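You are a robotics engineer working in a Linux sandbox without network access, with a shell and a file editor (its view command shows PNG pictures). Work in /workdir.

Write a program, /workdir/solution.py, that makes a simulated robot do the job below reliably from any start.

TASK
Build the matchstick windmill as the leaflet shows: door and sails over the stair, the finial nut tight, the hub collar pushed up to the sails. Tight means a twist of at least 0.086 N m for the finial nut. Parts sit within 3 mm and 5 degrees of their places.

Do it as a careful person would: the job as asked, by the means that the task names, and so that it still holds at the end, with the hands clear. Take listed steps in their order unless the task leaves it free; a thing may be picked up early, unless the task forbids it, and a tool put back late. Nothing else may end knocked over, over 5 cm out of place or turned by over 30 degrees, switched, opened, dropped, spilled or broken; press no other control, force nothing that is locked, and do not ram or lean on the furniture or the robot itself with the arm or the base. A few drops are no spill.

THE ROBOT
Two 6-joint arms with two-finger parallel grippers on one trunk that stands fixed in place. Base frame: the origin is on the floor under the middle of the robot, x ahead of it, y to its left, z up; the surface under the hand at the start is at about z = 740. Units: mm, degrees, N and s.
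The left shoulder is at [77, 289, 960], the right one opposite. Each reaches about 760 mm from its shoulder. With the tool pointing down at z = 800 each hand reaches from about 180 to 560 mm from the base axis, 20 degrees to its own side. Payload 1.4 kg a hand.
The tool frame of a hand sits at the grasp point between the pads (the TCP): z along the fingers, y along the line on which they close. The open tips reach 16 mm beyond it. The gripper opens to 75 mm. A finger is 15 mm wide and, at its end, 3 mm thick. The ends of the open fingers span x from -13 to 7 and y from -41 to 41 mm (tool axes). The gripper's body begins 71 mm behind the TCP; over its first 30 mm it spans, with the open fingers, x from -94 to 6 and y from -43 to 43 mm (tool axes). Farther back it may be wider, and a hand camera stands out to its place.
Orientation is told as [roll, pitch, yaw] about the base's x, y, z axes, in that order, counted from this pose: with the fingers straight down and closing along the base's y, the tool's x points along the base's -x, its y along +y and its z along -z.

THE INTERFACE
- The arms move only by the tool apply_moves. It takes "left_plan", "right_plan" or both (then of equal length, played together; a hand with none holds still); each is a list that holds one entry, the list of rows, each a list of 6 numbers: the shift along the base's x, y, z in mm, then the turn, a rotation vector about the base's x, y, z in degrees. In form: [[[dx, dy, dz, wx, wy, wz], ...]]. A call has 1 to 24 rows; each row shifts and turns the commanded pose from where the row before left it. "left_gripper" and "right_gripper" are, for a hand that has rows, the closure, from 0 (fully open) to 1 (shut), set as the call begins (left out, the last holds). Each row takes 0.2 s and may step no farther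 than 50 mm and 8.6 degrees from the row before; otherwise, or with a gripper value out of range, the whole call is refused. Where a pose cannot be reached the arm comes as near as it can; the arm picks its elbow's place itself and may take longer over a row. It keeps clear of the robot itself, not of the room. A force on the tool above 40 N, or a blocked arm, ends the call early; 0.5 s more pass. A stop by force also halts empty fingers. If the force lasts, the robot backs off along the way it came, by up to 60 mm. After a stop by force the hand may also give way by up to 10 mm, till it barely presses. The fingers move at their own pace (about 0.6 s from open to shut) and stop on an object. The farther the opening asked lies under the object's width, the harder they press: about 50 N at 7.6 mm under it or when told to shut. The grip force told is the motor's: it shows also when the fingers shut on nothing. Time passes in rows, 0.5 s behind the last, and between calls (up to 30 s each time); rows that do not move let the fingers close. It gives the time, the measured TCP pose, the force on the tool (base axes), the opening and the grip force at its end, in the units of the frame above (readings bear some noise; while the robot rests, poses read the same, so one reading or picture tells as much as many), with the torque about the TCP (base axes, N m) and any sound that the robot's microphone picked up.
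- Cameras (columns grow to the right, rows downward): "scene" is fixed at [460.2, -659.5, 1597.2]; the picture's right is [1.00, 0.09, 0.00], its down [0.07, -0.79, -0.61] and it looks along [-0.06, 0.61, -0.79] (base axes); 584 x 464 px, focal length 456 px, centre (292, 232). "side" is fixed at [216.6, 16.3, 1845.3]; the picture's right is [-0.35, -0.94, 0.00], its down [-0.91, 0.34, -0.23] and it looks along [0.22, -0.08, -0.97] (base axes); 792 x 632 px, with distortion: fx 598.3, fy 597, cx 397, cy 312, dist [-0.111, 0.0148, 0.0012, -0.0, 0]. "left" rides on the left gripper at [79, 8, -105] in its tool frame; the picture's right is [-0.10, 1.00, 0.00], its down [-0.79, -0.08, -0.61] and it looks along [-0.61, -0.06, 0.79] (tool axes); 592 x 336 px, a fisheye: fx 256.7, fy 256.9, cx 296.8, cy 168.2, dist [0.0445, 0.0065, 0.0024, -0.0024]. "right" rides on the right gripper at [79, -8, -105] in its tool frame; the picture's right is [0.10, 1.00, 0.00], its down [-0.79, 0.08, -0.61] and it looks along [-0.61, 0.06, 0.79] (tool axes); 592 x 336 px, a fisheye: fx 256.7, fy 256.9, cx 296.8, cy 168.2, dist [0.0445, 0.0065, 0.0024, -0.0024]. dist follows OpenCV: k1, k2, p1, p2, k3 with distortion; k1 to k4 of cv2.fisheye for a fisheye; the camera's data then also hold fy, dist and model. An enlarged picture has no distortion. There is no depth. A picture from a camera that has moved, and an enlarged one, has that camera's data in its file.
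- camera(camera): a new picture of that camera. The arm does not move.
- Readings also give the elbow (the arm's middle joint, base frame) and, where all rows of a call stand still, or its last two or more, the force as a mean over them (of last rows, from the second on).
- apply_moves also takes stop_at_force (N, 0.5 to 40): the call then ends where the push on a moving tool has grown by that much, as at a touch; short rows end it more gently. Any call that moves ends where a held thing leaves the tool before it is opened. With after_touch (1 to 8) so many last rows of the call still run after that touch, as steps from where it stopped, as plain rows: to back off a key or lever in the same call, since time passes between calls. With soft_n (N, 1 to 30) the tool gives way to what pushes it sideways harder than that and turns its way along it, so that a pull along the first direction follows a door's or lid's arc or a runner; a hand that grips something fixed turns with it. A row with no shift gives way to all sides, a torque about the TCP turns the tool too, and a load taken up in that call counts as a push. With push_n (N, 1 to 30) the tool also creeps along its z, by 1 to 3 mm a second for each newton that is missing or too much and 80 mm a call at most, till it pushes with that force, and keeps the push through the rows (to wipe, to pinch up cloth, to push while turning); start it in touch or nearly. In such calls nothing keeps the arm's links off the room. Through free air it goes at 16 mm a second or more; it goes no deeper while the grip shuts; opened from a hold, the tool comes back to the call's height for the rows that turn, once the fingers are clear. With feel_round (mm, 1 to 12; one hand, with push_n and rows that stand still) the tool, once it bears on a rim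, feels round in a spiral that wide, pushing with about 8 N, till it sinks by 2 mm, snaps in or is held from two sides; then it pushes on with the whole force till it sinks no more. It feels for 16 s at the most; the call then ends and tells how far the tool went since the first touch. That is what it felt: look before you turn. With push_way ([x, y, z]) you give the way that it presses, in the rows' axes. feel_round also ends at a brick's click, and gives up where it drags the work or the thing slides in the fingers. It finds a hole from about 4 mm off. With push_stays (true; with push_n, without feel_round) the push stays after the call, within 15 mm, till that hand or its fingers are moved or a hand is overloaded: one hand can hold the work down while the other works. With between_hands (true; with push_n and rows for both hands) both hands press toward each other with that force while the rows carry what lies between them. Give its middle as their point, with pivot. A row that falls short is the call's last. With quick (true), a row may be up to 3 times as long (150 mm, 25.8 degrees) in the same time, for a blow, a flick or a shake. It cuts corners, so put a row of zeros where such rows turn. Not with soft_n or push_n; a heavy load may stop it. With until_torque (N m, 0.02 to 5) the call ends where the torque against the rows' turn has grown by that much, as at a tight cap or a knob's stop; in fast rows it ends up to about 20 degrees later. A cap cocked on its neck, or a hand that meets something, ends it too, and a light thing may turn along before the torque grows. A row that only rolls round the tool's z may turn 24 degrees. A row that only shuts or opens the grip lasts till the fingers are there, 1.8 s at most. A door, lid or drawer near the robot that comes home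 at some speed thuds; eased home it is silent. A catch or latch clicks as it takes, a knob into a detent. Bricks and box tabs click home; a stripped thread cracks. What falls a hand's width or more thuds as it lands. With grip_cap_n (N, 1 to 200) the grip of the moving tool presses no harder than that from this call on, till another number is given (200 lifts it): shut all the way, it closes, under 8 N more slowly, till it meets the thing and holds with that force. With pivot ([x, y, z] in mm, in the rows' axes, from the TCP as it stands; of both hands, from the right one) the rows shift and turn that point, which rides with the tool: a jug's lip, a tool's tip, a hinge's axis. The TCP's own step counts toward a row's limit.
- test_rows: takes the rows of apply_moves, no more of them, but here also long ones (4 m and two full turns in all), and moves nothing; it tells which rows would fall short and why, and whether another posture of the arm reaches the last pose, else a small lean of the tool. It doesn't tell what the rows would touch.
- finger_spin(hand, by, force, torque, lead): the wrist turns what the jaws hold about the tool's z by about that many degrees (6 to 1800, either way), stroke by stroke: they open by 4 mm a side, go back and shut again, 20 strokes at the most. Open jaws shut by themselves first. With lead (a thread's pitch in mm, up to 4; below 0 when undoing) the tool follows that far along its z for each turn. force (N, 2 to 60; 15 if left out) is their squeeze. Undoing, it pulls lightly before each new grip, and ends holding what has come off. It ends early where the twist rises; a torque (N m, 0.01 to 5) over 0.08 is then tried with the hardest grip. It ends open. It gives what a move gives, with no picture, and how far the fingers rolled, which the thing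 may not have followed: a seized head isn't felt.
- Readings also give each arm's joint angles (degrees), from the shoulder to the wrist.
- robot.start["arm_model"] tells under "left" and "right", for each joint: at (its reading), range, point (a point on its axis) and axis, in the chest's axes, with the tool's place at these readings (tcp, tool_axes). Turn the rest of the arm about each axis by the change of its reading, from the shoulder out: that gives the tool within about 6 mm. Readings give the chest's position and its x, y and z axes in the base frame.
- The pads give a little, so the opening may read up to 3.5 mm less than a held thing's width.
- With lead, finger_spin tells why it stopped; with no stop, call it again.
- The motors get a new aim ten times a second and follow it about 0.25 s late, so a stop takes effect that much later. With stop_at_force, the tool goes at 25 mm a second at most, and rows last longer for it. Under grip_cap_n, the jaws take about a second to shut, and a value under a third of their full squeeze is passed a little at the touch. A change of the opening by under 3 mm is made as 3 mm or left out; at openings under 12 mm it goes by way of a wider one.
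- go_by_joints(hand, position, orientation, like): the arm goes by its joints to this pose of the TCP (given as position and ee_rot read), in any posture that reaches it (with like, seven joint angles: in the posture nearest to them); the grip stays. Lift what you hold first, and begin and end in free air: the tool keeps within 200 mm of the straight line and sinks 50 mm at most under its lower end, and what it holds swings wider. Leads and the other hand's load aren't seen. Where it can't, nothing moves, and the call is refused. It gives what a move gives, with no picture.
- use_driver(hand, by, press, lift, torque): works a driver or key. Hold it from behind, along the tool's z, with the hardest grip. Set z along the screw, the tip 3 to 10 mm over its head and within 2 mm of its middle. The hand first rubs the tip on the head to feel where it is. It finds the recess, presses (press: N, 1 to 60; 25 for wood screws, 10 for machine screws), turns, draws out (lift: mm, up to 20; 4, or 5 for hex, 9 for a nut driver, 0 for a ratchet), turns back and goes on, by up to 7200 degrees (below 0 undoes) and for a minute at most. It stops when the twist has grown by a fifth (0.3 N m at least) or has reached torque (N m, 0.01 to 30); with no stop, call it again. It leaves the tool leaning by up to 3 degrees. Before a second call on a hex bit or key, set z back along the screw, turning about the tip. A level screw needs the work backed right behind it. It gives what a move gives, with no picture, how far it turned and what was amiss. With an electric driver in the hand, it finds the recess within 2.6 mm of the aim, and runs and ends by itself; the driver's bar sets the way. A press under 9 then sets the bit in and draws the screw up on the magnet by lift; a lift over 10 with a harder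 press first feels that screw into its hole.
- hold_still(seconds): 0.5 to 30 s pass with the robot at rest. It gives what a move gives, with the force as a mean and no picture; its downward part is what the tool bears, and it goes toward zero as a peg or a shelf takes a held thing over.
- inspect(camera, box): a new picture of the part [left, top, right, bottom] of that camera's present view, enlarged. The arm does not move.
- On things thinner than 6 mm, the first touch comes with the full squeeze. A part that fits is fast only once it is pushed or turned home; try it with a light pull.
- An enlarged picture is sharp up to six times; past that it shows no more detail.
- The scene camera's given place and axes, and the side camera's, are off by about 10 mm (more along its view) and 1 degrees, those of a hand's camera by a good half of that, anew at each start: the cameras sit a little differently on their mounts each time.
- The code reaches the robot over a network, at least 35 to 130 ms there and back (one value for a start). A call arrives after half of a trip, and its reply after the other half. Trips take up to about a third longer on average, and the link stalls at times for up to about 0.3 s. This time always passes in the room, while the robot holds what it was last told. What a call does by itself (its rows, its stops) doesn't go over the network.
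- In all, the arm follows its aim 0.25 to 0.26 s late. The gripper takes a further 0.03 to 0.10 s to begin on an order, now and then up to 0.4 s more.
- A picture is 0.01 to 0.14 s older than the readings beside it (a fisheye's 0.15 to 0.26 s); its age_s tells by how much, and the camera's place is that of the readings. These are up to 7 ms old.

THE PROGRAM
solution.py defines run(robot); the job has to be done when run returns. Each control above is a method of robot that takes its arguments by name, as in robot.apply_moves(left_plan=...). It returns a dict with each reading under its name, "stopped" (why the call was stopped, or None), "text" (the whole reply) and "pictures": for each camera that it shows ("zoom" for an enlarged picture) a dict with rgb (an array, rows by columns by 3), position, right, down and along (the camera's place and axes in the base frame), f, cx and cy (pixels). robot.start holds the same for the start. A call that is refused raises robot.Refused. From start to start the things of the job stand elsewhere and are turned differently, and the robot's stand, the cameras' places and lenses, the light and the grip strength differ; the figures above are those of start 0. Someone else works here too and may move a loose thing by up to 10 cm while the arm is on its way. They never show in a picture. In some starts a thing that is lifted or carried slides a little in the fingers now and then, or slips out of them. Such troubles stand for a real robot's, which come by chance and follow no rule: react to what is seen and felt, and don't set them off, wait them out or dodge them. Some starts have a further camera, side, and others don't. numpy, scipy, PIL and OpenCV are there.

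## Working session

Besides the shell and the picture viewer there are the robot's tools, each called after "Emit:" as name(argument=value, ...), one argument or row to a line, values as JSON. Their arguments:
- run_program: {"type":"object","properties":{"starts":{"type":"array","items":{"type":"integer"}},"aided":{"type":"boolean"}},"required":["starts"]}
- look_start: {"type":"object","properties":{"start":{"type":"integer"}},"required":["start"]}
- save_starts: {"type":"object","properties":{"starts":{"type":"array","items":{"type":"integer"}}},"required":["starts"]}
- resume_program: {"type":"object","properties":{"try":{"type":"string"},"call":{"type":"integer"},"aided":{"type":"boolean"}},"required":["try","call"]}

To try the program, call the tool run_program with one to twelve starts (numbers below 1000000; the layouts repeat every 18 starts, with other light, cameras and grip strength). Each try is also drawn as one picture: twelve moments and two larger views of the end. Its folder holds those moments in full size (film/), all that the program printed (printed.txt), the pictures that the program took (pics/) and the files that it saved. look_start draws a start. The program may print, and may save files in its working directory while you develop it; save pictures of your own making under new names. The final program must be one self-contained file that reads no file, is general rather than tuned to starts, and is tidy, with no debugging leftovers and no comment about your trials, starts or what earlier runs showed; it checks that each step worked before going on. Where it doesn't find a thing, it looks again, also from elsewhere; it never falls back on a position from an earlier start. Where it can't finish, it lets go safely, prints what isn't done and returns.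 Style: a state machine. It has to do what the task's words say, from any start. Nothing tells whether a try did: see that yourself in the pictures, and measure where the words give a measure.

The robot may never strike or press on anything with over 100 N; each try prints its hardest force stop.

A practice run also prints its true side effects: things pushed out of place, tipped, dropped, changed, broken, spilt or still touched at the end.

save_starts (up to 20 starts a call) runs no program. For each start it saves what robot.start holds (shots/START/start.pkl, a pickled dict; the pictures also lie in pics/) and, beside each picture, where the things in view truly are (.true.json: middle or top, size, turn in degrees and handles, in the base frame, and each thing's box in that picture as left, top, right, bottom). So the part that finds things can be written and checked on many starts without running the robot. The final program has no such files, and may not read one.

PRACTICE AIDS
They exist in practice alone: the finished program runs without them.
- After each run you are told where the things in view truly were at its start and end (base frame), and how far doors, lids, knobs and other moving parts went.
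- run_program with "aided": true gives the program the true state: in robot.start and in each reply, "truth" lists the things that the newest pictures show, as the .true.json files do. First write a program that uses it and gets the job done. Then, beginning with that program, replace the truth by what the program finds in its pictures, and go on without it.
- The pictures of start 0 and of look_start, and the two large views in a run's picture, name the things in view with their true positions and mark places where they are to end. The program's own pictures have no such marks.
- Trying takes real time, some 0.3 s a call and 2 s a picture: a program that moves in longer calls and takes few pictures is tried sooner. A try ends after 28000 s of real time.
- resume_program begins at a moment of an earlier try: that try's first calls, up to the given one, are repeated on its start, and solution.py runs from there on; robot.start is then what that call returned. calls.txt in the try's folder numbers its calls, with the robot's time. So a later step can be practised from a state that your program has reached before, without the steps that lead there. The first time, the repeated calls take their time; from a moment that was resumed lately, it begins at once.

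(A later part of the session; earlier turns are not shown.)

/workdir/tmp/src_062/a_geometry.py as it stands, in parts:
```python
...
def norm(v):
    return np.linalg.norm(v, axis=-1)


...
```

Emit:
run_program(
  starts=[120,121,122,123,124,125,126,127,128,129],
)

```text
start 120: the program ran to its end; ended at 1855 s after 952 calls; force stops 0; side effects: none; picture: runs/062_start120/film.png
truly, at the start (base frame, mm): door tier middle [588.0, 494.0, 772.0], turned -99.0 degrees; wide tier middle [334.0, 125.0, 772.0], turned -72.0 degrees; mill gallery middle [307.0, 399.0, 763.0], turned 11.0 degrees; medium tier middle [473.0, 527.0, 772.0], turned -1.0 degrees; narrow tier middle [416.0, 409.0, 772.0], turned 32.0 degrees; door stair middle [365.0, 235.0, 758.0], turned 53.0 degrees; mill head middle [590.0, -15.0, 781.0], turned 56.0 degrees; mill roof middle [557.0, -169.0, 763.0], turned 180.0 degrees; tail vane middle [543.0, -235.0, 778.0], turned -90.0 degrees; wind shaft middle [401.0, -10.0, 760.0], turned -90.0 degrees; sail arm middle [402.0, -218.0, 764.0], turned 85.0 degrees; sail arm middle [374.0, -145.0, 818.0], turned -99.0 degrees; hub collar middle [374.0, -240.0, 763.0], turned -90.0 degrees; finial nut middle [425.0, -120.0, 761.0], turned -111.0 degrees; rubbing cork middle [319.0, -432.0, 771.0], turned -90.0 degrees; burnisher middle [389.0, -432.0, 779.0], turned -90.0 degrees
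truly, at the end (base frame, mm): door tier middle [499.0, 131.0, 784.0], turned -90.0 degrees; wide tier middle [500.0, 131.0, 814.0], turned 2.0 degrees; mill gallery middle [500.0, 131.0, 838.0], turned -178.0 degrees; medium tier middle [500.0, 131.0, 862.0], turned 1.0 degrees; narrow tier middle [501.0, 132.0, 892.0], turned 1.0 degrees; door stair middle [451.0, 130.0, 770.0], turned -90.0 degrees; mill head middle [508.0, 132.0, 931.0], turned -91.0 degrees; mill roof middle [501.0, 131.0, 939.0], turned 178.0 degrees; tail vane middle [543.0, 132.0, 941.0], turned -91.0 degrees; wind shaft middle [457.0, 132.0, 916.0], turned -90.0 degrees; sail arm middle [451.0, 132.0, 915.0], turned 90.0 degrees; sail arm middle [444.0, 132.0, 915.0], turned 0.0 degrees; hub collar middle [434.0, 132.0, 914.0], turned 90.0 degrees; finial nut middle [501.0, 132.0, 962.0], turned 172.0 degrees; rubbing cork middle [319.0, -432.0, 771.0], turned -90.0 degrees; burnisher middle [389.0, -432.0, 779.0], turned -90.0 degrees
setback: the finial nut is not where it was
the windmill is built

start 121: the program ran to its end; ended at 1831 s after 968 calls; force stops 0; side effects: none; picture: runs/062_start121/film.png
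truly, at the start (base frame, mm): door tier middle [535.0, 192.0, 772.0], turned 157.0 degrees; wide tier middle [307.0, 519.0, 768.0], turned -30.0 degrees; mill gallery middle [306.0, 371.0, 766.0], turned 160.0 degrees; medium tier middle [335.0, 217.0, 772.0], turned 25.0 degrees; narrow tier middle [440.0, 278.0, 772.0], turned 59.0 degrees; door stair middle [406.0, 360.0, 758.0], turned -32.0 degrees; mill head middle [276.0, 100.0, 781.0], turned -7.0 degrees; mill roof middle [529.0, -160.0, 763.0], turned 149.0 degrees; tail vane middle [493.0, -285.0, 778.0], turned -90.0 degrees; wind shaft middle [350.0, -60.0, 760.0], turned -90.0 degrees; sail arm middle [327.0, -93.0, 764.0], turned -176.0 degrees; sail arm middle [324.0, -195.0, 818.0], turned -15.0 degrees; hub collar middle [324.0, -290.0, 763.0], turned -90.0 degrees; finial nut middle [257.0, -54.0, 749.0], turned 120.0 degrees; mill ground middle [439.0, 80.0, 763.0], turned -90.0 degrees; windmill kit board middle [424.0, 80.0, 759.0], turned -90.0 degrees
truly, at the end (base frame, mm): door tier middle [449.0, 80.0, 784.0], turned -92.0 degrees; wide tier middle [449.0, 80.0, 814.0], turned 0.0 degrees; mill gallery middle [449.0, 81.0, 838.0], turned -90.0 degrees; medium tier middle [450.0, 81.0, 862.0], turned 0.0 degrees; narrow tier middle [450.0, 81.0, 892.0], turned 89.0 degrees; door stair middle [401.0, 81.0, 770.0], turned -90.0 degrees; mill head middle [458.0, 81.0, 931.0], turned -91.0 degrees; mill roof middle [450.0, 81.0, 939.0], turned 89.0 degrees; tail vane middle [492.0, 81.0, 941.0], turned -91.0 degrees; wind shaft middle [406.0, 81.0, 916.0], turned -90.0 degrees; sail arm middle [400.0, 82.0, 915.0], turned 90.0 degrees; sail arm middle [393.0, 82.0, 915.0], turned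 0.0 degrees; hub collar middle [384.0, 81.0, 914.0], turned 90.0 degrees; finial nut middle [450.0, 81.0, 962.0], turned -138.0 degrees; rubbing cork middle [269.0, -482.0, 771.0], turned -90.0 degrees; burnisher middle [339.0, -482.0, 779.0], turned -90.0 degrees
setback: the tail vane does not go on
the windmill is built

start 122: the program ran to its end; ended at 2297 s after 1112 calls; force stops 0; side effects: none; picture: runs/062_start122/film.png
truly, at the start (base frame, mm): door tier middle [487.0, 297.0, 772.0], turned 38.0 degrees; wide tier middle [315.0, 620.0, 768.0], turned 30.0 degrees; mill gallery middle [435.0, 492.0, 766.0], turned 45.0 degrees; medium tier middle [254.0, 295.0, 772.0], turned 148.0 degrees; narrow tier middle [322.0, 449.0, 772.0], turned 103.0 degrees; door stair middle [334.0, 283.0, 758.0], turned 55.0 degrees; mill head middle [391.0, -124.0, 781.0], turned 171.0 degrees; mill roof middle [533.0, -105.0, 760.0], turned 150.0 degrees; tail vane middle [443.0, -185.0, 778.0], turned -90.0 degrees; wind shaft middle [300.0, 40.0, 760.0], turned -90.0 degrees; sail arm middle [217.0, -138.0, 752.0], turned -87.0 degrees; sail arm middle [274.0, -95.0, 818.0], turned -176.0 degrees; hub collar middle [274.0, -190.0, 763.0], turned -90.0 degrees; finial nut middle [495.0, 185.0, 761.0], turned 15.0 degrees; mill ground middle [389.0, 180.0, 763.0], turned -90.0 degrees; windmill kit board middle [374.0, 180.0, 759.0], turned -90.0 degrees
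truly, at the end (base frame, mm): door tier middle [399.0, 179.0, 784.0], turned -90.0 degrees; wide tier middle [399.0, 179.0, 814.0], turned -91.0 degrees; mill gallery middle [399.0, 179.0, 838.0], turned -91.0 degrees; medium tier middle [399.0, 179.0, 862.0], turned -91.0 degrees; narrow tier middle [399.0, 179.0, 892.0], turned -1.0 degrees; door stair middle [351.0, 180.0, 770.0], turned -90.0 degrees; mill head middle [407.0, 179.0, 931.0], turned -91.0 degrees; mill roof middle [400.0, 179.0, 939.0], turned 179.0 degrees; tail vane middle [442.0, 179.0, 941.0], turned -91.0 degrees; wind shaft middle [356.0, 180.0, 916.0], turned -90.0 degrees; sail arm middle [350.0, 180.0, 915.0], turned -90.0 degrees; sail arm middle [343.0, 180.0, 915.0], turned -1.0 degrees; hub collar middle [333.0, 179.0, 914.0], turned -90.0 degrees; finial nut middle [400.0, 179.0, 962.0], turned 167.0 degrees; rubbing cork middle [219.0, -382.0, 771.0], turned -90.0 degrees; burnisher middle [289.0, -382.0, 779.0], turned -90.0 degrees
setback: something keeps the fingers from the tail vane
setback: the right arm fell short
the windmill is built

start 123: the program ran to its end; ended at 1952 s after 986 calls; force stops 0; side effects: none; picture: runs/062_start123/film.png
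truly, at the start (base frame, mm): door tier middle [642.0, 431.0, 768.0], turned 103.0 degrees; wide tier middle [342.0, 447.0, 772.0], turned -75.0 degrees; mill gallery middle [530.0, 365.0, 766.0], turned -180.0 degrees; medium tier middle [513.0, 482.0, 772.0], turned 79.0 degrees; narrow tier middle [412.0, 567.0, 767.0], turned -6.0 degrees; door stair middle [324.0, 235.0, 758.0], turned -115.0 degrees; mill head middle [380.0, -77.0, 781.0], turned -143.0 degrees; mill roof middle [637.0, -146.0, 759.0], turned -78.0 degrees; tail vane middle [543.0, -235.0, 778.0], turned -90.0 degrees; wind shaft middle [401.0, -10.0, 760.0], turned -90.0 degrees; sail arm middle [502.0, -191.0, 764.0], turned -171.0 degrees; sail arm middle [374.0, -145.0, 818.0], turned -150.0 degrees; hub collar middle [374.0, -240.0, 763.0], turned -90.0 degrees; finial nut middle [582.0, 9.0, 761.0], turned -167.0 degrees; rubbing cork middle [319.0, -432.0, 771.0], turned -90.0 degrees; burnisher middle [389.0, -432.0, 779.0], turned -90.0 degrees
truly, at the end (base frame, mm): door tier middle [499.0, 130.0, 784.0], turned -88.0 degrees; wide tier middle [499.0, 130.0, 814.0], turned -88.0 degrees; mill gallery middle [500.0, 129.0, 838.0], turned -179.0 degrees; medium tier middle [500.0, 129.0, 862.0], turned 1.0 degrees; narrow tier middle [500.0, 129.0, 892.0], turned -89.0 degrees; door stair middle [451.0, 130.0, 770.0], turned -91.0 degrees; mill head middle [508.0, 128.0, 931.0], turned -90.0 degrees; mill roof middle [501.0, 128.0, 939.0], turned -91.0 degrees; tail vane middle [543.0, 128.0, 941.0], turned -90.0 degrees; wind shaft middle [457.0, 129.0, 916.0], turned -91.0 degrees; sail arm middle [450.0, 129.0, 915.0], turned -91.0 degrees; sail arm middle [443.0, 129.0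, 915.0], turned -1.0 degrees; hub collar middle [434.0, 130.0, 914.0], turned 89.0 degrees; finial nut middle [501.0, 128.0, 962.0], turned -157.0 degrees; rubbing cork middle [319.0, -432.0, 771.0], turned -90.0 degrees; burnisher middle [389.0, -432.0, 779.0], turned -90.0 degrees
setback: the finial nut is not seen on its seat
the windmill is built

start 124: the program ran to its end; ended at 2067 s after 993 calls; force stops 0; side effects: none; picture: runs/062_start124/film.png
truly, at the start (base frame, mm): door tier middle [293.0, 93.0, 772.0], turned -176.0 degrees; wide tier middle [524.0, 271.0, 772.0], turned 90.0 degrees; mill gallery middle [259.0, 451.0, 764.0], turned 8.0 degrees; medium tier middle [254.0, 234.0, 767.0], turned 151.0 degrees; narrow tier middle [542.0, 186.0, 772.0], turned -35.0 degrees; door stair middle [381.0, 520.0, 746.0], turned -104.0 degrees; mill head middle [469.0, -90.0, 781.0], turned 6.0 degrees; mill roof middle [566.0, -2.0, 763.0], turned 0.0 degrees; tail vane middle [493.0, -285.0, 778.0], turned -90.0 degrees; wind shaft middle [350.0, -60.0, 760.0], turned -90.0 degrees; sail arm middle [322.0, -363.0, 748.0], turned 10.0 degrees; sail arm middle [324.0, -195.0, 818.0], turned -130.0 degrees; hub collar middle [324.0, -290.0, 763.0], turned -90.0 degrees; finial nut middle [250.0, -102.0, 752.0], turned -149.0 degrees; windmill kit board middle [424.0, 80.0, 759.0], turned -90.0 degrees; mill ground middle [439.0, 80.0, 763.0], turned -90.0 degrees
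truly, at the end (base frame, mm): door tier middle [449.0, 80.0, 784.0], turned -89.0 degrees; wide tier middle [450.0, 80.0, 814.0], turned 91.0 degrees; mill gallery middle [450.0, 79.0, 838.0], turned -179.0 degrees; medium tier middle [450.0, 79.0, 862.0], turned 1.0 degrees; narrow tier middle [451.0, 79.0, 892.0], turned -90.0 degrees; door stair middle [401.0, 81.0, 770.0], turned -90.0 degrees; mill head middle [458.0, 80.0, 931.0], turned -90.0 degrees; mill roof middle [451.0, 79.0, 939.0], turned -1.0 degrees; tail vane middle [493.0, 79.0, 941.0], turned -90.0 degrees; wind shaft middle [407.0, 79.0, 916.0], turned -90.0 degrees; sail arm middle [401.0, 80.0, 915.0], turned 90.0 degrees; sail arm middle [394.0, 80.0, 915.0], turned 0.0 degrees; hub collar middle [385.0, 79.0, 914.0], turned -90.0 degrees; finial nut middle [451.0, 80.0, 962.0], turned -12.0 degrees; rubbing cork middle [269.0, -482.0, 771.0], turned -90.0 degrees; burnisher middle [339.0, -482.0, 779.0], turned -90.0 degrees
setback: the right arm was stopped: stopped in row 5 (right hand): the held thing left the tool; the commanded pose is now the measured one
setback: the right arm fell short
setback: the right arm fell short
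the windmill is built

start 125: the program ran to its end; ended at 1962 s after 1005 calls; force stops 0; side effects: none; picture: runs/062_start125/film.png
truly, at the start (base frame, mm): door tier middle [329.0, -15.0, 772.0], turned 130.0 degrees; wide tier middle [479.0, 442.0, 772.0], turned -175.0 degrees; mill gallery middle [573.0, 173.0, 766.0], turned -76.0 degrees; medium tier middle [494.0, 306.0, 772.0], turned -15.0 degrees; narrow tier middle [392.0, 283.0, 772.0], turned 114.0 degrees; door stair middle [442.0, 167.0, 758.0], turned -170.0 degrees; mill head middle [514.0, -278.0, 781.0], turned -102.0 degrees; mill roof middle [515.0, -140.0, 763.0], turned 64.0 degrees; tail vane middle [543.0, -335.0, 778.0], turned -90.0 degrees; wind shaft middle [400.0, -110.0, 760.0], turned -90.0 degrees; sail arm middle [647.0, -223.0, 743.0], turned 95.0 degrees; sail arm middle [374.0, -245.0, 818.0], turned 79.0 degrees; hub collar middle [374.0, -340.0, 763.0], turned -90.0 degrees; finial nut middle [473.0, -342.0, 761.0], turned -85.0 degrees; rubbing cork middle [319.0, -532.0, 771.0], turned -90.0 degrees; burnisher middle [389.0, -532.0, 779.0], turned -90.0 degrees
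truly, at the end (base frame, mm): door tier middle [499.0, 30.0, 784.0], turned -89.0 degrees; wide tier middle [500.0, 29.0, 814.0], turned -179.0 degrees; mill gallery middle [500.0, 29.0, 838.0], turned 0.0 degrees; medium tier middle [500.0, 29.0, 862.0], turned -1.0 degrees; narrow tier middle [501.0, 30.0, 892.0], turned 89.0 degrees; door stair middle [451.0, 30.0, 770.0], turned -91.0 degrees; mill head middle [508.0, 30.0, 931.0], turned -91.0 degrees; mill roof middle [501.0, 30.0, 939.0], turned 90.0 degrees; tail vane middle [543.0, 29.0, 941.0], turned -91.0 degrees; wind shaft middle [457.0, 31.0, 916.0], turned -93.0 degrees; sail arm middle [451.0, 32.0, 915.0], turned -93.0 degrees; sail arm middle [444.0, 32.0, 915.0], turned -2.0 degrees; hub collar middle [434.0, 32.0, 914.0], turned -93.0 degrees; finial nut middle [501.0, 30.0, 962.0], turned -154.0 degrees; rubbing cork middle [319.0, -532.0, 771.0], turned -90.0 degrees; burnisher middle [389.0, -532.0, 779.0], turned -90.0 degrees
setback: the left arm was stopped: stopped in row 17 (left hand): the held thing left the tool; the commanded pose is now the measured one
setback: the gallery is not where it was
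the windmill is built

start 126: the program ran to its end; ended at 1715 s after 912 calls; force stops 0; side effects: none; picture: runs/062_start126/film.png
truly, at the start (base frame, mm): door tier middle [522.0, 294.0, 772.0], turned -36.0 degrees; wide tier middle [306.0, 31.0, 768.0], turned -115.0 degrees; mill gallery middle [343.0, 188.0, 766.0], turned 92.0 degrees; medium tier middle [562.0, 138.0, 772.0], turned -32.0 degrees; narrow tier middle [513.0, 434.0, 772.0], turned -128.0 degrees; door stair middle [599.0, 263.0, 758.0], turned -99.0 degrees; mill head middle [529.0, -172.0, 781.0], turned -40.0 degrees; mill roof middle [594.0, -401.0, 759.0], turned 0.0 degrees; tail vane middle [543.0, -335.0, 778.0], turned -90.0 degrees; wind shaft middle [400.0, -110.0, 760.0], turned -90.0 degrees; sail arm middle [493.0, -302.0, 764.0], turned -94.0 degrees; sail arm middle [374.0, -245.0, 818.0], turned 178.0 degrees; hub collar middle [374.0, -340.0, 763.0], turned -90.0 degrees; finial nut middle [557.0, -95.0, 761.0], turned -7.0 degrees; mill ground middle [489.0, 30.0, 763.0], turned -90.0 degrees; windmill kit board middle [474.0, 30.0, 759.0], turned -90.0 degrees
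truly, at the end (base frame, mm): door tier middle [499.0, 30.0, 784.0], turned -92.0 degrees; wide tier middle [499.0, 30.0, 814.0], turned -90.0 degrees; mill gallery middle [499.0, 30.0, 838.0], turned 1.0 degrees; medium tier middle [500.0, 30.0, 862.0], turned 1.0 degrees; narrow tier middle [500.0, 31.0, 892.0], turned 180.0 degrees; door stair middle [451.0, 31.0, 770.0], turned -91.0 degrees; mill head middle [508.0, 31.0, 931.0], turned -90.0 degrees; mill roof middle [500.0, 31.0, 939.0], turned 92.0 degrees; tail vane middle [542.0, 31.0, 941.0], turned -90.0 degrees; wind shaft middle [457.0, 31.0, 916.0], turned -91.0 degrees; sail arm middle [451.0, 31.0, 915.0], turned -90.0 degrees; sail arm middle [444.0, 31.0, 915.0], turned 0.0 degrees; hub collar middle [434.0, 32.0, 914.0], turned -90.0 degrees; finial nut middle [500.0, 31.0, 962.0], turned -146.0 degrees; rubbing cork middle [319.0, -532.0, 771.0], turned -90.0 degrees; burnisher middle [389.0, -532.0, 779.0], turned -90.0 degrees
the windmill is built

start 127: the program ran to its end; ended at 1775 s after 906 calls; force stops 0; side effects: none; picture: runs/062_start127/film.png
truly, at the start (base frame, mm): door tier middle [329.0, 268.0, 772.0], turned -16.0 degrees; wide tier middle [306.0, 130.0, 768.0], turned -59.0 degrees; mill gallery middle [566.0, 171.0, 766.0], turned -178.0 degrees; medium tier middle [455.0, 230.0, 772.0], turned 174.0 degrees; narrow tier middle [514.0, 413.0, 772.0], turned -40.0 degrees; door stair middle [347.0, 380.0, 758.0], turned 103.0 degrees; mill head middle [306.0, -56.0, 778.0], turned 100.0 degrees; mill roof middle [363.0, -163.0, 763.0], turned -71.0 degrees; tail vane middle [543.0, -335.0, 778.0], turned -90.0 degrees; wind shaft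 middle [400.0, -110.0, 760.0], turned -90.0 degrees; sail arm middle [539.0, -220.0, 764.0], turned -11.0 degrees; sail arm middle [374.0, -245.0, 818.0], turned -6.0 degrees; hub collar middle [374.0, -340.0, 763.0], turned -90.0 degrees; finial nut middle [467.0, -102.0, 761.0], turned 18.0 degrees; windmill kit board middle [474.0, 30.0, 759.0], turned -90.0 degrees; mill ground middle [489.0, 30.0, 763.0], turned -90.0 degrees
truly, at the end (base frame, mm): door tier middle [499.0, 30.0, 784.0], turned -92.0 degrees; wide tier middle [499.0, 30.0, 814.0], turned 0.0 degrees; mill gallery middle [499.0, 30.0, 838.0], turned -179.0 degrees; medium tier middle [499.0, 29.0, 862.0], turned -179.0 degrees; narrow tier middle [499.0, 29.0, 892.0], turned 1.0 degrees; door stair middle [451.0, 30.0, 770.0], turned -90.0 degrees; mill head middle [507.0, 29.0, 931.0], turned -88.0 degrees; mill roof middle [500.0, 29.0, 939.0], turned 4.0 degrees; tail vane middle [542.0, 30.0, 941.0], turned -88.0 degrees; wind shaft middle [456.0, 29.0, 916.0], turned -90.0 degrees; sail arm middle [450.0, 29.0, 915.0], turned 90.0 degrees; sail arm middle [443.0, 29.0, 915.0], turned 1.0 degrees; hub collar middle [433.0, 29.0, 914.0], turned -179.0 degrees; finial nut middle [500.0, 29.0, 962.0], turned -139.0 degrees; rubbing cork middle [319.0, -532.0, 771.0], turned -90.0 degrees; burnisher middle [389.0, -532.0, 779.0], turned -90.0 degrees
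setback: the stair is not where it was
setback: the right arm was stopped: stopped in row 19 (right hand): the held thing left the tool; the commanded pose is now the measured one
the windmill is built

start 128: the program ran to its end; ended at 1970 s after 1006 calls; force stops 0; side effects: none; picture: runs/062_start128/film.png
truly, at the start (base frame, mm): door tier middle [506.0, 104.0, 772.0], turned 84.0 degrees; wide tier middle [346.0, 259.0, 772.0], turned -177.0 degrees; mill gallery middle [335.0, 486.0, 766.0], turned 75.0 degrees; medium tier middle [246.0, 42.0, 772.0], turned 73.0 degrees; narrow tier middle [228.0, 516.0, 768.0], turned 51.0 degrees; door stair middle [273.0, 356.0, 758.0], turned 97.0 degrees; mill head middle [210.0, -70.0, 778.0], turned 155.0 degrees; mill roof middle [464.0, -168.0, 763.0], turned -134.0 degrees; tail vane middle [443.0, -285.0, 778.0], turned -90.0 degrees; wind shaft middle [300.0, -60.0, 760.0], turned -90.0 degrees; sail arm middle [378.0, -171.0, 764.0], turned -56.0 degrees; sail arm middle [274.0, -195.0, 818.0], turned 5.0 degrees; hub collar middle [274.0, -290.0, 763.0], turned -90.0 degrees; finial nut middle [312.0, -169.0, 761.0], turned 15.0 degrees; mill ground middle [389.0, 80.0, 763.0], turned -90.0 degrees; windmill kit board middle [374.0, 80.0, 759.0], turned -90.0 degrees
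truly, at the end (base frame, mm): door tier middle [399.0, 80.0, 784.0], turned -91.0 degrees; wide tier middle [399.0, 80.0, 814.0], turned 91.0 degrees; mill gallery middle [399.0, 80.0, 838.0], turned 2.0 degrees; medium tier middle [399.0, 80.0, 862.0], turned 2.0 degrees; narrow tier middle [400.0, 80.0, 892.0], turned -88.0 degrees; door stair middle [351.0, 81.0, 770.0], turned -91.0 degrees; mill head middle [407.0, 80.0, 931.0], turned -89.0 degrees; mill roof middle [400.0, 80.0, 939.0], turned -87.0 degrees; tail vane middle [442.0, 81.0, 941.0], turned -89.0 degrees; wind shaft middle [356.0, 79.0, 916.0], turned -90.0 degrees; sail arm middle [350.0, 79.0, 915.0], turned -90.0 degrees; sail arm middle [343.0, 80.0, 915.0], turned 0.0 degrees; hub collar middle [334.0, 79.0, 914.0], turned 90.0 degrees; finial nut middle [400.0, 80.0, 962.0], turned -172.0 degrees; burnisher middle [289.0, -482.0, 779.0], turned -90.0 degrees; rubbing cork middle [219.0, -482.0, 771.0], turned -90.0 degrees
setback: the stair is not where it was
the windmill is built

start 129: the program ran to its end; ended at 2276 s after 1080 calls; force stops 0; side effects: none; picture: runs/062_start129/film.png
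truly, at the start (base frame, mm): door tier middle [480.0, 299.0, 772.0], turned 127.0 degrees; wide tier middle [256.0, 157.0, 772.0], turned 103.0 degrees; mill gallery middle [472.0, 484.0, 766.0], turned 152.0 degrees; medium tier middle [203.0, 431.0, 767.0], turned 104.0 degrees; narrow tier middle [278.0, 563.0, 772.0], turned -3.0 degrees; door stair middle [377.0, 392.0, 758.0], turned -152.0 degrees; mill head middle [343.0, -298.0, 760.0], turned -98.0 degrees; mill roof middle [452.0, -254.0, 759.0], turned 63.0 degrees; tail vane middle [443.0, -185.0, 778.0], turned -90.0 degrees; wind shaft middle [300.0, 40.0, 760.0], turned -90.0 degrees; sail arm middle [565.0, -173.0, 743.0], turned -101.0 degrees; sail arm middle [274.0, -95.0, 818.0], turned -165.0 degrees; hub collar middle [274.0, -190.0, 763.0], turned -90.0 degrees; finial nut middle [520.0, 175.0, 761.0], turned 123.0 degrees; mill ground middle [389.0, 180.0, 763.0], turned -90.0 degrees; windmill kit board middle [374.0, 180.0, 759.0], turned -90.0 degrees
truly, at the end (base frame, mm): door tier middle [399.0, 180.0, 784.0], turned -92.0 degrees; wide tier middle [399.0, 180.0, 814.0], turned 90.0 degrees; mill gallery middle [399.0, 180.0, 838.0], turned -179.0 degrees; medium tier middle [400.0, 180.0, 862.0], turned -89.0 degrees; narrow tier middle [400.0, 180.0, 892.0], turned 1.0 degrees; door stair middle [351.0, 181.0, 770.0], turned -90.0 degrees; mill head middle [408.0, 180.0, 931.0], turned -89.0 degrees; mill roof middle [401.0, 180.0, 939.0], turned 90.0 degrees; tail vane middle [442.0, 180.0, 941.0], turned -89.0 degrees; wind shaft middle [356.0, 179.0, 916.0], turned -90.0 degrees; sail arm middle [350.0, 179.0, 915.0], turned 90.0 degrees; sail arm middle [343.0, 179.0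, 915.0], turned 1.0 degrees; hub collar middle [334.0, 180.0, 914.0], turned 1.0 degrees; finial nut middle [400.0, 180.0, 962.0], turned 146.0 degrees; rubbing cork middle [219.0, -382.0, 771.0], turned -90.0 degrees; burnisher middle [289.0, -382.0, 779.0], turned -90.0 degrees
setback: the right arm was stopped: stopped in row 21 (right hand): the held thing left the tool; the commanded pose is now the measured one
setback: something keeps the fingers from the red sail
setback: the right arm was stopped: stopped in row 9 (right hand): the held thing left the tool; the commanded pose is now the measured one
the windmill is built
```

```bash
cd /workdir; ls runs/062_start125 | head; grep -c finger_spin runs/062_start12*/calls.txt; sed -n 1,125p src/m_screw.py
```

```text
calls.txt
film
film.png
pics
printed.txt
solution.py
runs/062_start120/calls.txt:0
runs/062_start121/calls.txt:0
runs/062_start122/calls.txt:0
runs/062_start123/calls.txt:0
runs/062_start124/calls.txt:0
runs/062_start125/calls.txt:0
runs/062_start126/calls.txt:0
runs/062_start127/calls.txt:0
runs/062_start128/calls.txt:0
runs/062_start129/calls.txt:0
from l_work import *

# ----------------------------------------------------------------------------
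# The finial nut, and the twist that tightening it leaves in the tower
# ----------------------------------------------------------------------------

TIGHT = 0.17            # the torque at which the hand stops, in N m, well over what is asked
NUT_WIDTH, NUT_OPENING = 17.8, 36.0
MILL_DOUBT = spread([2, 2, 0.7], [1, 1, 4])


def nut_tool(base, heading, lean):
    """The tool's poses that grip the upright nut from some headings."""
    rot = tool_axes(heading, lean)
    return pose(rot, base + 3 * Z - rot @ (6, 0, FINGER[0][0]))


class Screwer(Fitter):
    """Also screws the nut on."""

    def start_thread(self, hand):
        """Turns the held nut, which rests on its screw, into the thread, as far as the arm can follow."""
        nut = hand.load.part
        with contextlib.suppress(NoWay):
            for _ in range(3):
                at = hand.tool @ hand.load.pose
                upright = aligning(at[:3, 2], nut.parent.pose[:3, 2]) @ at[:3, :3]
                tool = pose(upright, nut.goal(min(nut.miss(at)[0], 6.5) - 2)[:3, 3]) @ inv(hand.load.pose)
                turns = [about(nut.goal()[:3, 3], turn(Z, a)) for a in np.linspace(0, nut.twist / 3, 9)[1:]]
                hand.follow(hand.joints_along(np.array(turns) @ tool))
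        nut.pose = hand.tool @ hand.load.pose
        return True

    def stroke(self, nut):
        """The hand, lean and headings for the longest stroke that the arms can make round the nut."""
        headings, options = np.radians(np.arange(170, -171, -4.0)), []
        for hand, lean in itertools.product(self.scene.hands, np.radians([25, 32, 40, 48, 56])):
            tools = nut_tool(nut.pose[:3, 3], headings, lean)
            q = hand.model.joints(tools, rounds=0)
            free = (slack(q) > 8) & (q[:, 2] > 55 * DEG)
            if free.any():
                free[free] = self.scene.room(hand, tools[free], NUT_OPENING, without=[nut], enough=8) > 0
            for run in np.split(np.arange(len(free)), np.flatnonzero(np.diff(free)) + 1):
                if free[run[0]] and len(run) > 5:
                    spare = max(len(run) - 27, 0)
                    run = run[spare // 2:][:27]
                    stretch = max(85 - q[run, 2].mean() / DEG, 0)
                    options.append((len(run) - abs(lean / DEG - 36) / 4 - stretch / 4, hand, lean, headings[run]))
        if not options:
            raise NoWay("no hand can turn the finial nut")
        return max(options, key=lambda option: option[0])[1:]

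    def watch_nut(self, hand, nut, heading, lean):
        """Follows the nut and the mill from the other camera; tells how far the nut has yet to go."""
        watcher = self.scene.other(hand)
        hand.glide(nut_tool(nut.pose[:3, 3], heading, lean) @ shift(0, 0, -24))
        views = [self.scene.look(watcher, nut.parent.pose[:3, 3] + 25 * Z, 75)]
        fits = self.fit_joint(nut, nut.pose, views, 4)
        if self.share_of_mill(nut, fits) < 0.35:
            raise Trouble("the mill is not seen under the finial nut")
        self.take_over(nut, fits)
        self.scene.adopt([watcher], views)
        short = np.clip(nut.miss(nut.pose)[0], 0, nut.depth)
        nut.pose = nut.goal(short)
        hand.glide(nut_tool(nut.pose[:3, 3], heading, lean), 4)
        return short

    def twist(self, hand, nut, lean, headings, force, torque):
        """One stroke; tells whether the nut withstood the torque."""
        self.close_on(hand, nut, NUT_WIDTH, force)
        try:
            hand.follow(hand.joints_along(nut_tool(nut.pose[:3, 3], headings[1:], lean)), until_torque=torque)
            withstood = False
        except Stopped as stop:
            withstood = "torque" in str(stop)
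            hand.reset()
        note('stroke', force, withstood, hand.reply[f"{hand.name}_moment"])  #dev
        hand.grip(NUT_OPENING)
        reached = np.arctan2(hand.tool[1, 2], hand.tool[0, 2])
        back = np.linspace(reached, headings[0], int(abs(headings[0] - reached) / (7 * DEG)) + 2)[1:]
        hand.follow(hand.joints_along(nut_tool(nut.pose[:3, 3], back, lean)))
        return withstood

    def screw_down(self, nut):
        """Turns the nut down its thread, stroke by stroke, and tightens it."""
        scene, (hand, lean, headings) = self.scene, self.stroke(nut)
        watcher, first = scene.other(hand), nut_tool(nut.pose[:3, 3], headings[0], lean)
        note('strokes', hand.name, lean / DEG, headings[0] / DEG, headings[-1] / DEG)  #dev
        scene.park(watcher)
        scene.travel(hand, first @ shift(0, 0, -30), NUT_OPENING)
        sweep = nut_tool(nut.pose[:3, 3], headings[::4], lean)
        scene.watch(watcher, apply(nut.pose, nut.skin.samples[:12]), [nut], sweep)
        scene.look(hand, nut.centre, 60)
        shorts = [self.watch_nut(hand, nut, headings[0], lean)]
        while True:
            withstood = any(self.twist(hand, nut, lean, headings, 12, 0.1) for _ in range(3))
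            shorts.append(self.watch_nut(hand, nut, headings[0], lean))
            note('nut', shorts[-1], withstood)  #dev
            if shorts[-1] < 1 and withstood:
                break
            if len(shorts) > 6 and shorts[-1] > shorts[-7] - 0.8:
                raise Trouble("the finial nut does not run down its thread")
        held = [False]
        while not all(held[-2:]):
            if len(held) > 8:
                raise Trouble("the finial nut does not get tight")
            held.append(self.twist(hand, nut, lean, headings, GRIP_FORCE, TIGHT))
        hand.back_off(30)

    # The whole mill

    def find_again(self, part, views):
        """Looks for a built part where it was, and else within the play of its seat."""
        guesses, fits = [part.pose] + [self.scene.twist(angle * DEG) @ part.goal() for angle in (0, -5, 5)], []
        for at in guesses:
            fits.append(fit_shape(part.shape, at, MILL_DOUBT, views, self.scene.standing([part]), 4))
            if fits[0].share > 0.7 or fits[0].expected < 15:
                break
        best = max(fits, key=lambda fit: fit.share + 0.05 * (fit is fits[0]))
        part.pose = best.pose if best.share > 0.35 else part.pose

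    def survey_mill(self, hands, strained=False):
        """Fits all built parts from where some hands are; gives the parts that are not seen in their places."""
        scene, built = self.scene, [part for part in self.scene.parts if part.built]
        top = max(part.centre[2] + part.shape.radius for part in built)
```

View /workdir/runs/062_start125/film.png

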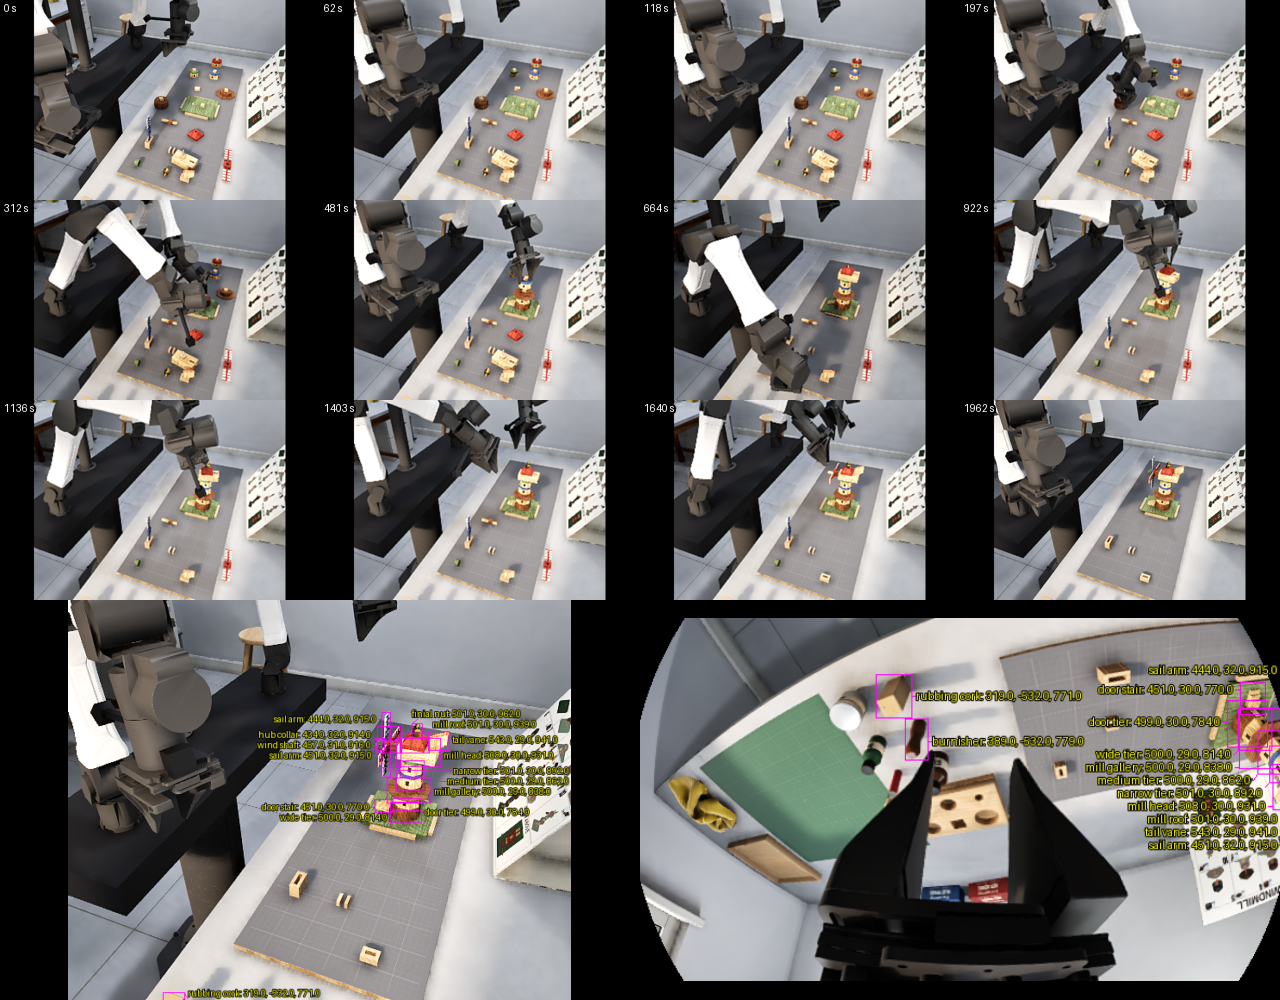

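```bash
cd /workdir; export OMP_NUM_THREADS=1; cat > tmp/chk.py <<'E'
import numpy as np
names="door wide gallery medium narrow stair head roof vane shaft red blue collar nut".split()
nom=np.array([(0,784),(0,814),(0,838),(0,862),(0,892),(-48,770),(7.5,931),(0,939),(42.5,941),(-43.5,916),(-49.5,915),(-56.5,915),(-66,914),(0,962)])
E={120:((499,130),"499 131 784 -90;500 131 814 2;500 131 838 -178;500 131 862 1;501 132 892 1;451 130 770 -90;508 132 931 -91;501 131 939 178;543 132 941 -91;457 132 916 -90;451 132 915 90;444 132 915 0;434 132 914 90;501 132 962 0"),
121:((449,80),"449 80 784 -92;449 80 814 0;449 81 838 -90;450 81 862 0;450 81 892 89;401 81 770 -90;458 81 931 -91;450 81 939 89;492 81 941 -91;406 81 916 -90;400 82 915 90;393 82 915 0;384 81 914 90;450 81 962 0"),
122:((399,180),"399 179 784 -90;399 179 814 -91;399 179 838 -91;399 179 862 -91;399 179 892 -1;351 180 770 -90;407 179 931 -91;400 179 939 179;442 179 941 -91;356 180 916 -90;350 180 915 -90;343 180 915 -1;333 179 914 -90;400 179 962 0"),
123:((499,130),"499 130 784 -88;499 130 814 -88;500 129 838 -179;500 129 862 1;500 129 892 -89;451 130 770 -91;508 128 931 -90;501 128 939 -91;543 128 941 -90;457 129 916 -91;450 129 915 -91;443 129 915 -1;434 130 914 89;501 128 962 0"),
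124:((449,80),"449 80 784 -89;450 80 814 91;450 79 838 -179;450 79 862 1;451 79 892 -90;401 81 770 -90;458 80 931 -90;451 79 939 -1;493 79 941 -90;407 79 916 -90;401 80 915 90;394 80 915 0;385 79 914 -90;451 80 962 0"),
125:((499,30),"499 30 784 -89;500 29 814 -179;500 29 838 0;500 29 862 -1;501 30 892 89;451 30 770 -91;508 30 931 -91;501 30 939 90;543 29 941 -91;457 31 916 -93;451 32 915 -93;444 32 915 -2;434 32 914 -93;501 30 962 0"),
126:((499,30),"499 30 784 -92;499 30 814 -90;499 30 838 1;500 30 862 1;500 31 892 180;451 31 770 -91;508 31 931 -90;500 31 939 92;542 31 941 -90;457 31 916 -91;451 31 915 -90;444 31 915 0;434 32 914 -90;500 31 962 0"),
127:((499,30),"499 30 784 -92;499 30 814 0;499 30 838 -179;499 29 862 -179;499 29 892 1;451 30 770 -90;507 29 931 -88;500 29 939 4;542 30 941 -88;456 29 916 -90;450 29 915 90;443 29 915 1;433 29 914 -179;500 29 962 0"),
128:((399,80),"399 80 784 -91;399 80 814 91;399 80 838 2;399 80 862 2;400 80 892 -88;351 81 770 -91;407 80 931 -89;400 80 939 -87;442 81 941 -89;356 79 916 -90;350 79 915 -90;343 80 915 0;334 79 914 90;400 80 962 0"),
129:((399,180),"399 180 784 -92;399 180 814 90;399 180 838 -179;400 180 862 -89;400 180 892 1;351 181 770 -90;408 180 931 -89;401 180 939 90;442 180 941 -89;356 179 916 -90;350 179 915 90;343 179 915 1;334 180 914 1;400 180 962 0")}
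for s,(T,t) in E.items():
    a=np.array([r.split() for r in t.split(';')],float)
    d=np.linalg.norm(a[:,:3]-np.c_[T[0]+nom[:,0],[T[1]]*14,nom[:,1]],axis=1); y=np.abs((a[:,3]+45)%90-45)
    print(s,'worst %.1f mm (%s), %d deg (%s); collar-blue %d (9.5 when touching)'%(d.max(),names[d.argmax()],y.max(),names[y.argmax()],a[11,0]-a[12,0]))
E
python3 tmp/chk.py; cat dev/bp.py; for s in 120 125; do ls runs/062_start$s/pics | grep png | tail -4; done
```

```text
120 worst 2.8 mm (narrow), 2 deg (wide); collar-blue 10 (9.5 when touching)
121 worst 2.1 mm (red), 2 deg (door); collar-blue 9 (9.5 when touching)
122 worst 1.4 mm (roof), 1 deg (wide); collar-blue 10 (9.5 when touching)
123 worst 2.8 mm (roof), 2 deg (door); collar-blue 9 (9.5 when touching)
124 worst 2.2 mm (narrow), 1 deg (door); collar-blue 9 (9.5 when touching)
125 worst 2.5 mm (red), 3 deg (shaft); collar-blue 10 (9.5 when touching)
126 worst 2.2 mm (collar), 2 deg (door); collar-blue 10 (9.5 when touching)
127 worst 1.4 mm (roof), 4 deg (roof); collar-blue 10 (9.5 when touching)
128 worst 1.4 mm (collar), 3 deg (roof); collar-blue 9 (9.5 when touching)
129 worst 2.0 mm (roof), 2 deg (door); collar-blue 9 (9.5 when touching)
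# bp.py RUN SIZE COLS call...   pictures of a run of the built file, by call number
import sys,glob,os,cv2,numpy as np
run,s,c=sys.argv[1],int(sys.argv[2]),int(sys.argv[3])
F=sorted(glob.glob(f'/workdir/runs/{run}/pics/*zoom.png'),key=lambda f:int(os.path.basename(f).split('_')[0]))
N=[int(l.split()[0]) for l in open(f'/workdir/runs/{run}/calls.txt') if l.split()[-1]=='inspect']
M=dict(zip(N,F)); want=[]
for a in sys.argv[4:]:
    lo,hi=(a.split('-')*2)[:2]; want+=[n for n in N if int(lo)<=n<=int(hi)]
out=[]
for n in want:
    im=cv2.resize(cv2.imread(M[n])[::-1,::-1],(s,s),interpolation=cv2.INTER_AREA).copy(); cv2.putText(im,str(n),(4,14),0,.5,(0,255,255)); out.append(im)
while len(out)%c: out.append(0*out[0])
cv2.imwrite('/workdir/tmp/a.png',np.vstack([np.hstack(out[i:i+c]) for i in range(0,len(out),c)]))
991_zoom.png
992_zoom.png
998_zoom.png
999_zoom.png
987_zoom.png
988_zoom.png
993_zoom.png
998_zoom.png
```

```bash
cd /workdir; export OMP_NUM_THREADS=1; python3 - <<'E'
import glob,cv2,numpy as np
tiles=[]
for s in range(120,130):
    fs=sorted(glob.glob(f'runs/062_start{s}/pics/*.png'),key=lambda f:int(f.split('/')[-1].split('_')[0]))
    im=cv2.resize(cv2.imread(fs[-1])[::-1,::-1],(380,380)).copy(); cv2.putText(im,str(s),(5,22),0,0.8,(0,255,255),2); tiles.append(im)
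cv2.imwrite('tmp/a.png',np.vstack([np.hstack(tiles[:5]),np.hstack(tiles[5:])]))
E
```

```text
(no output)
```

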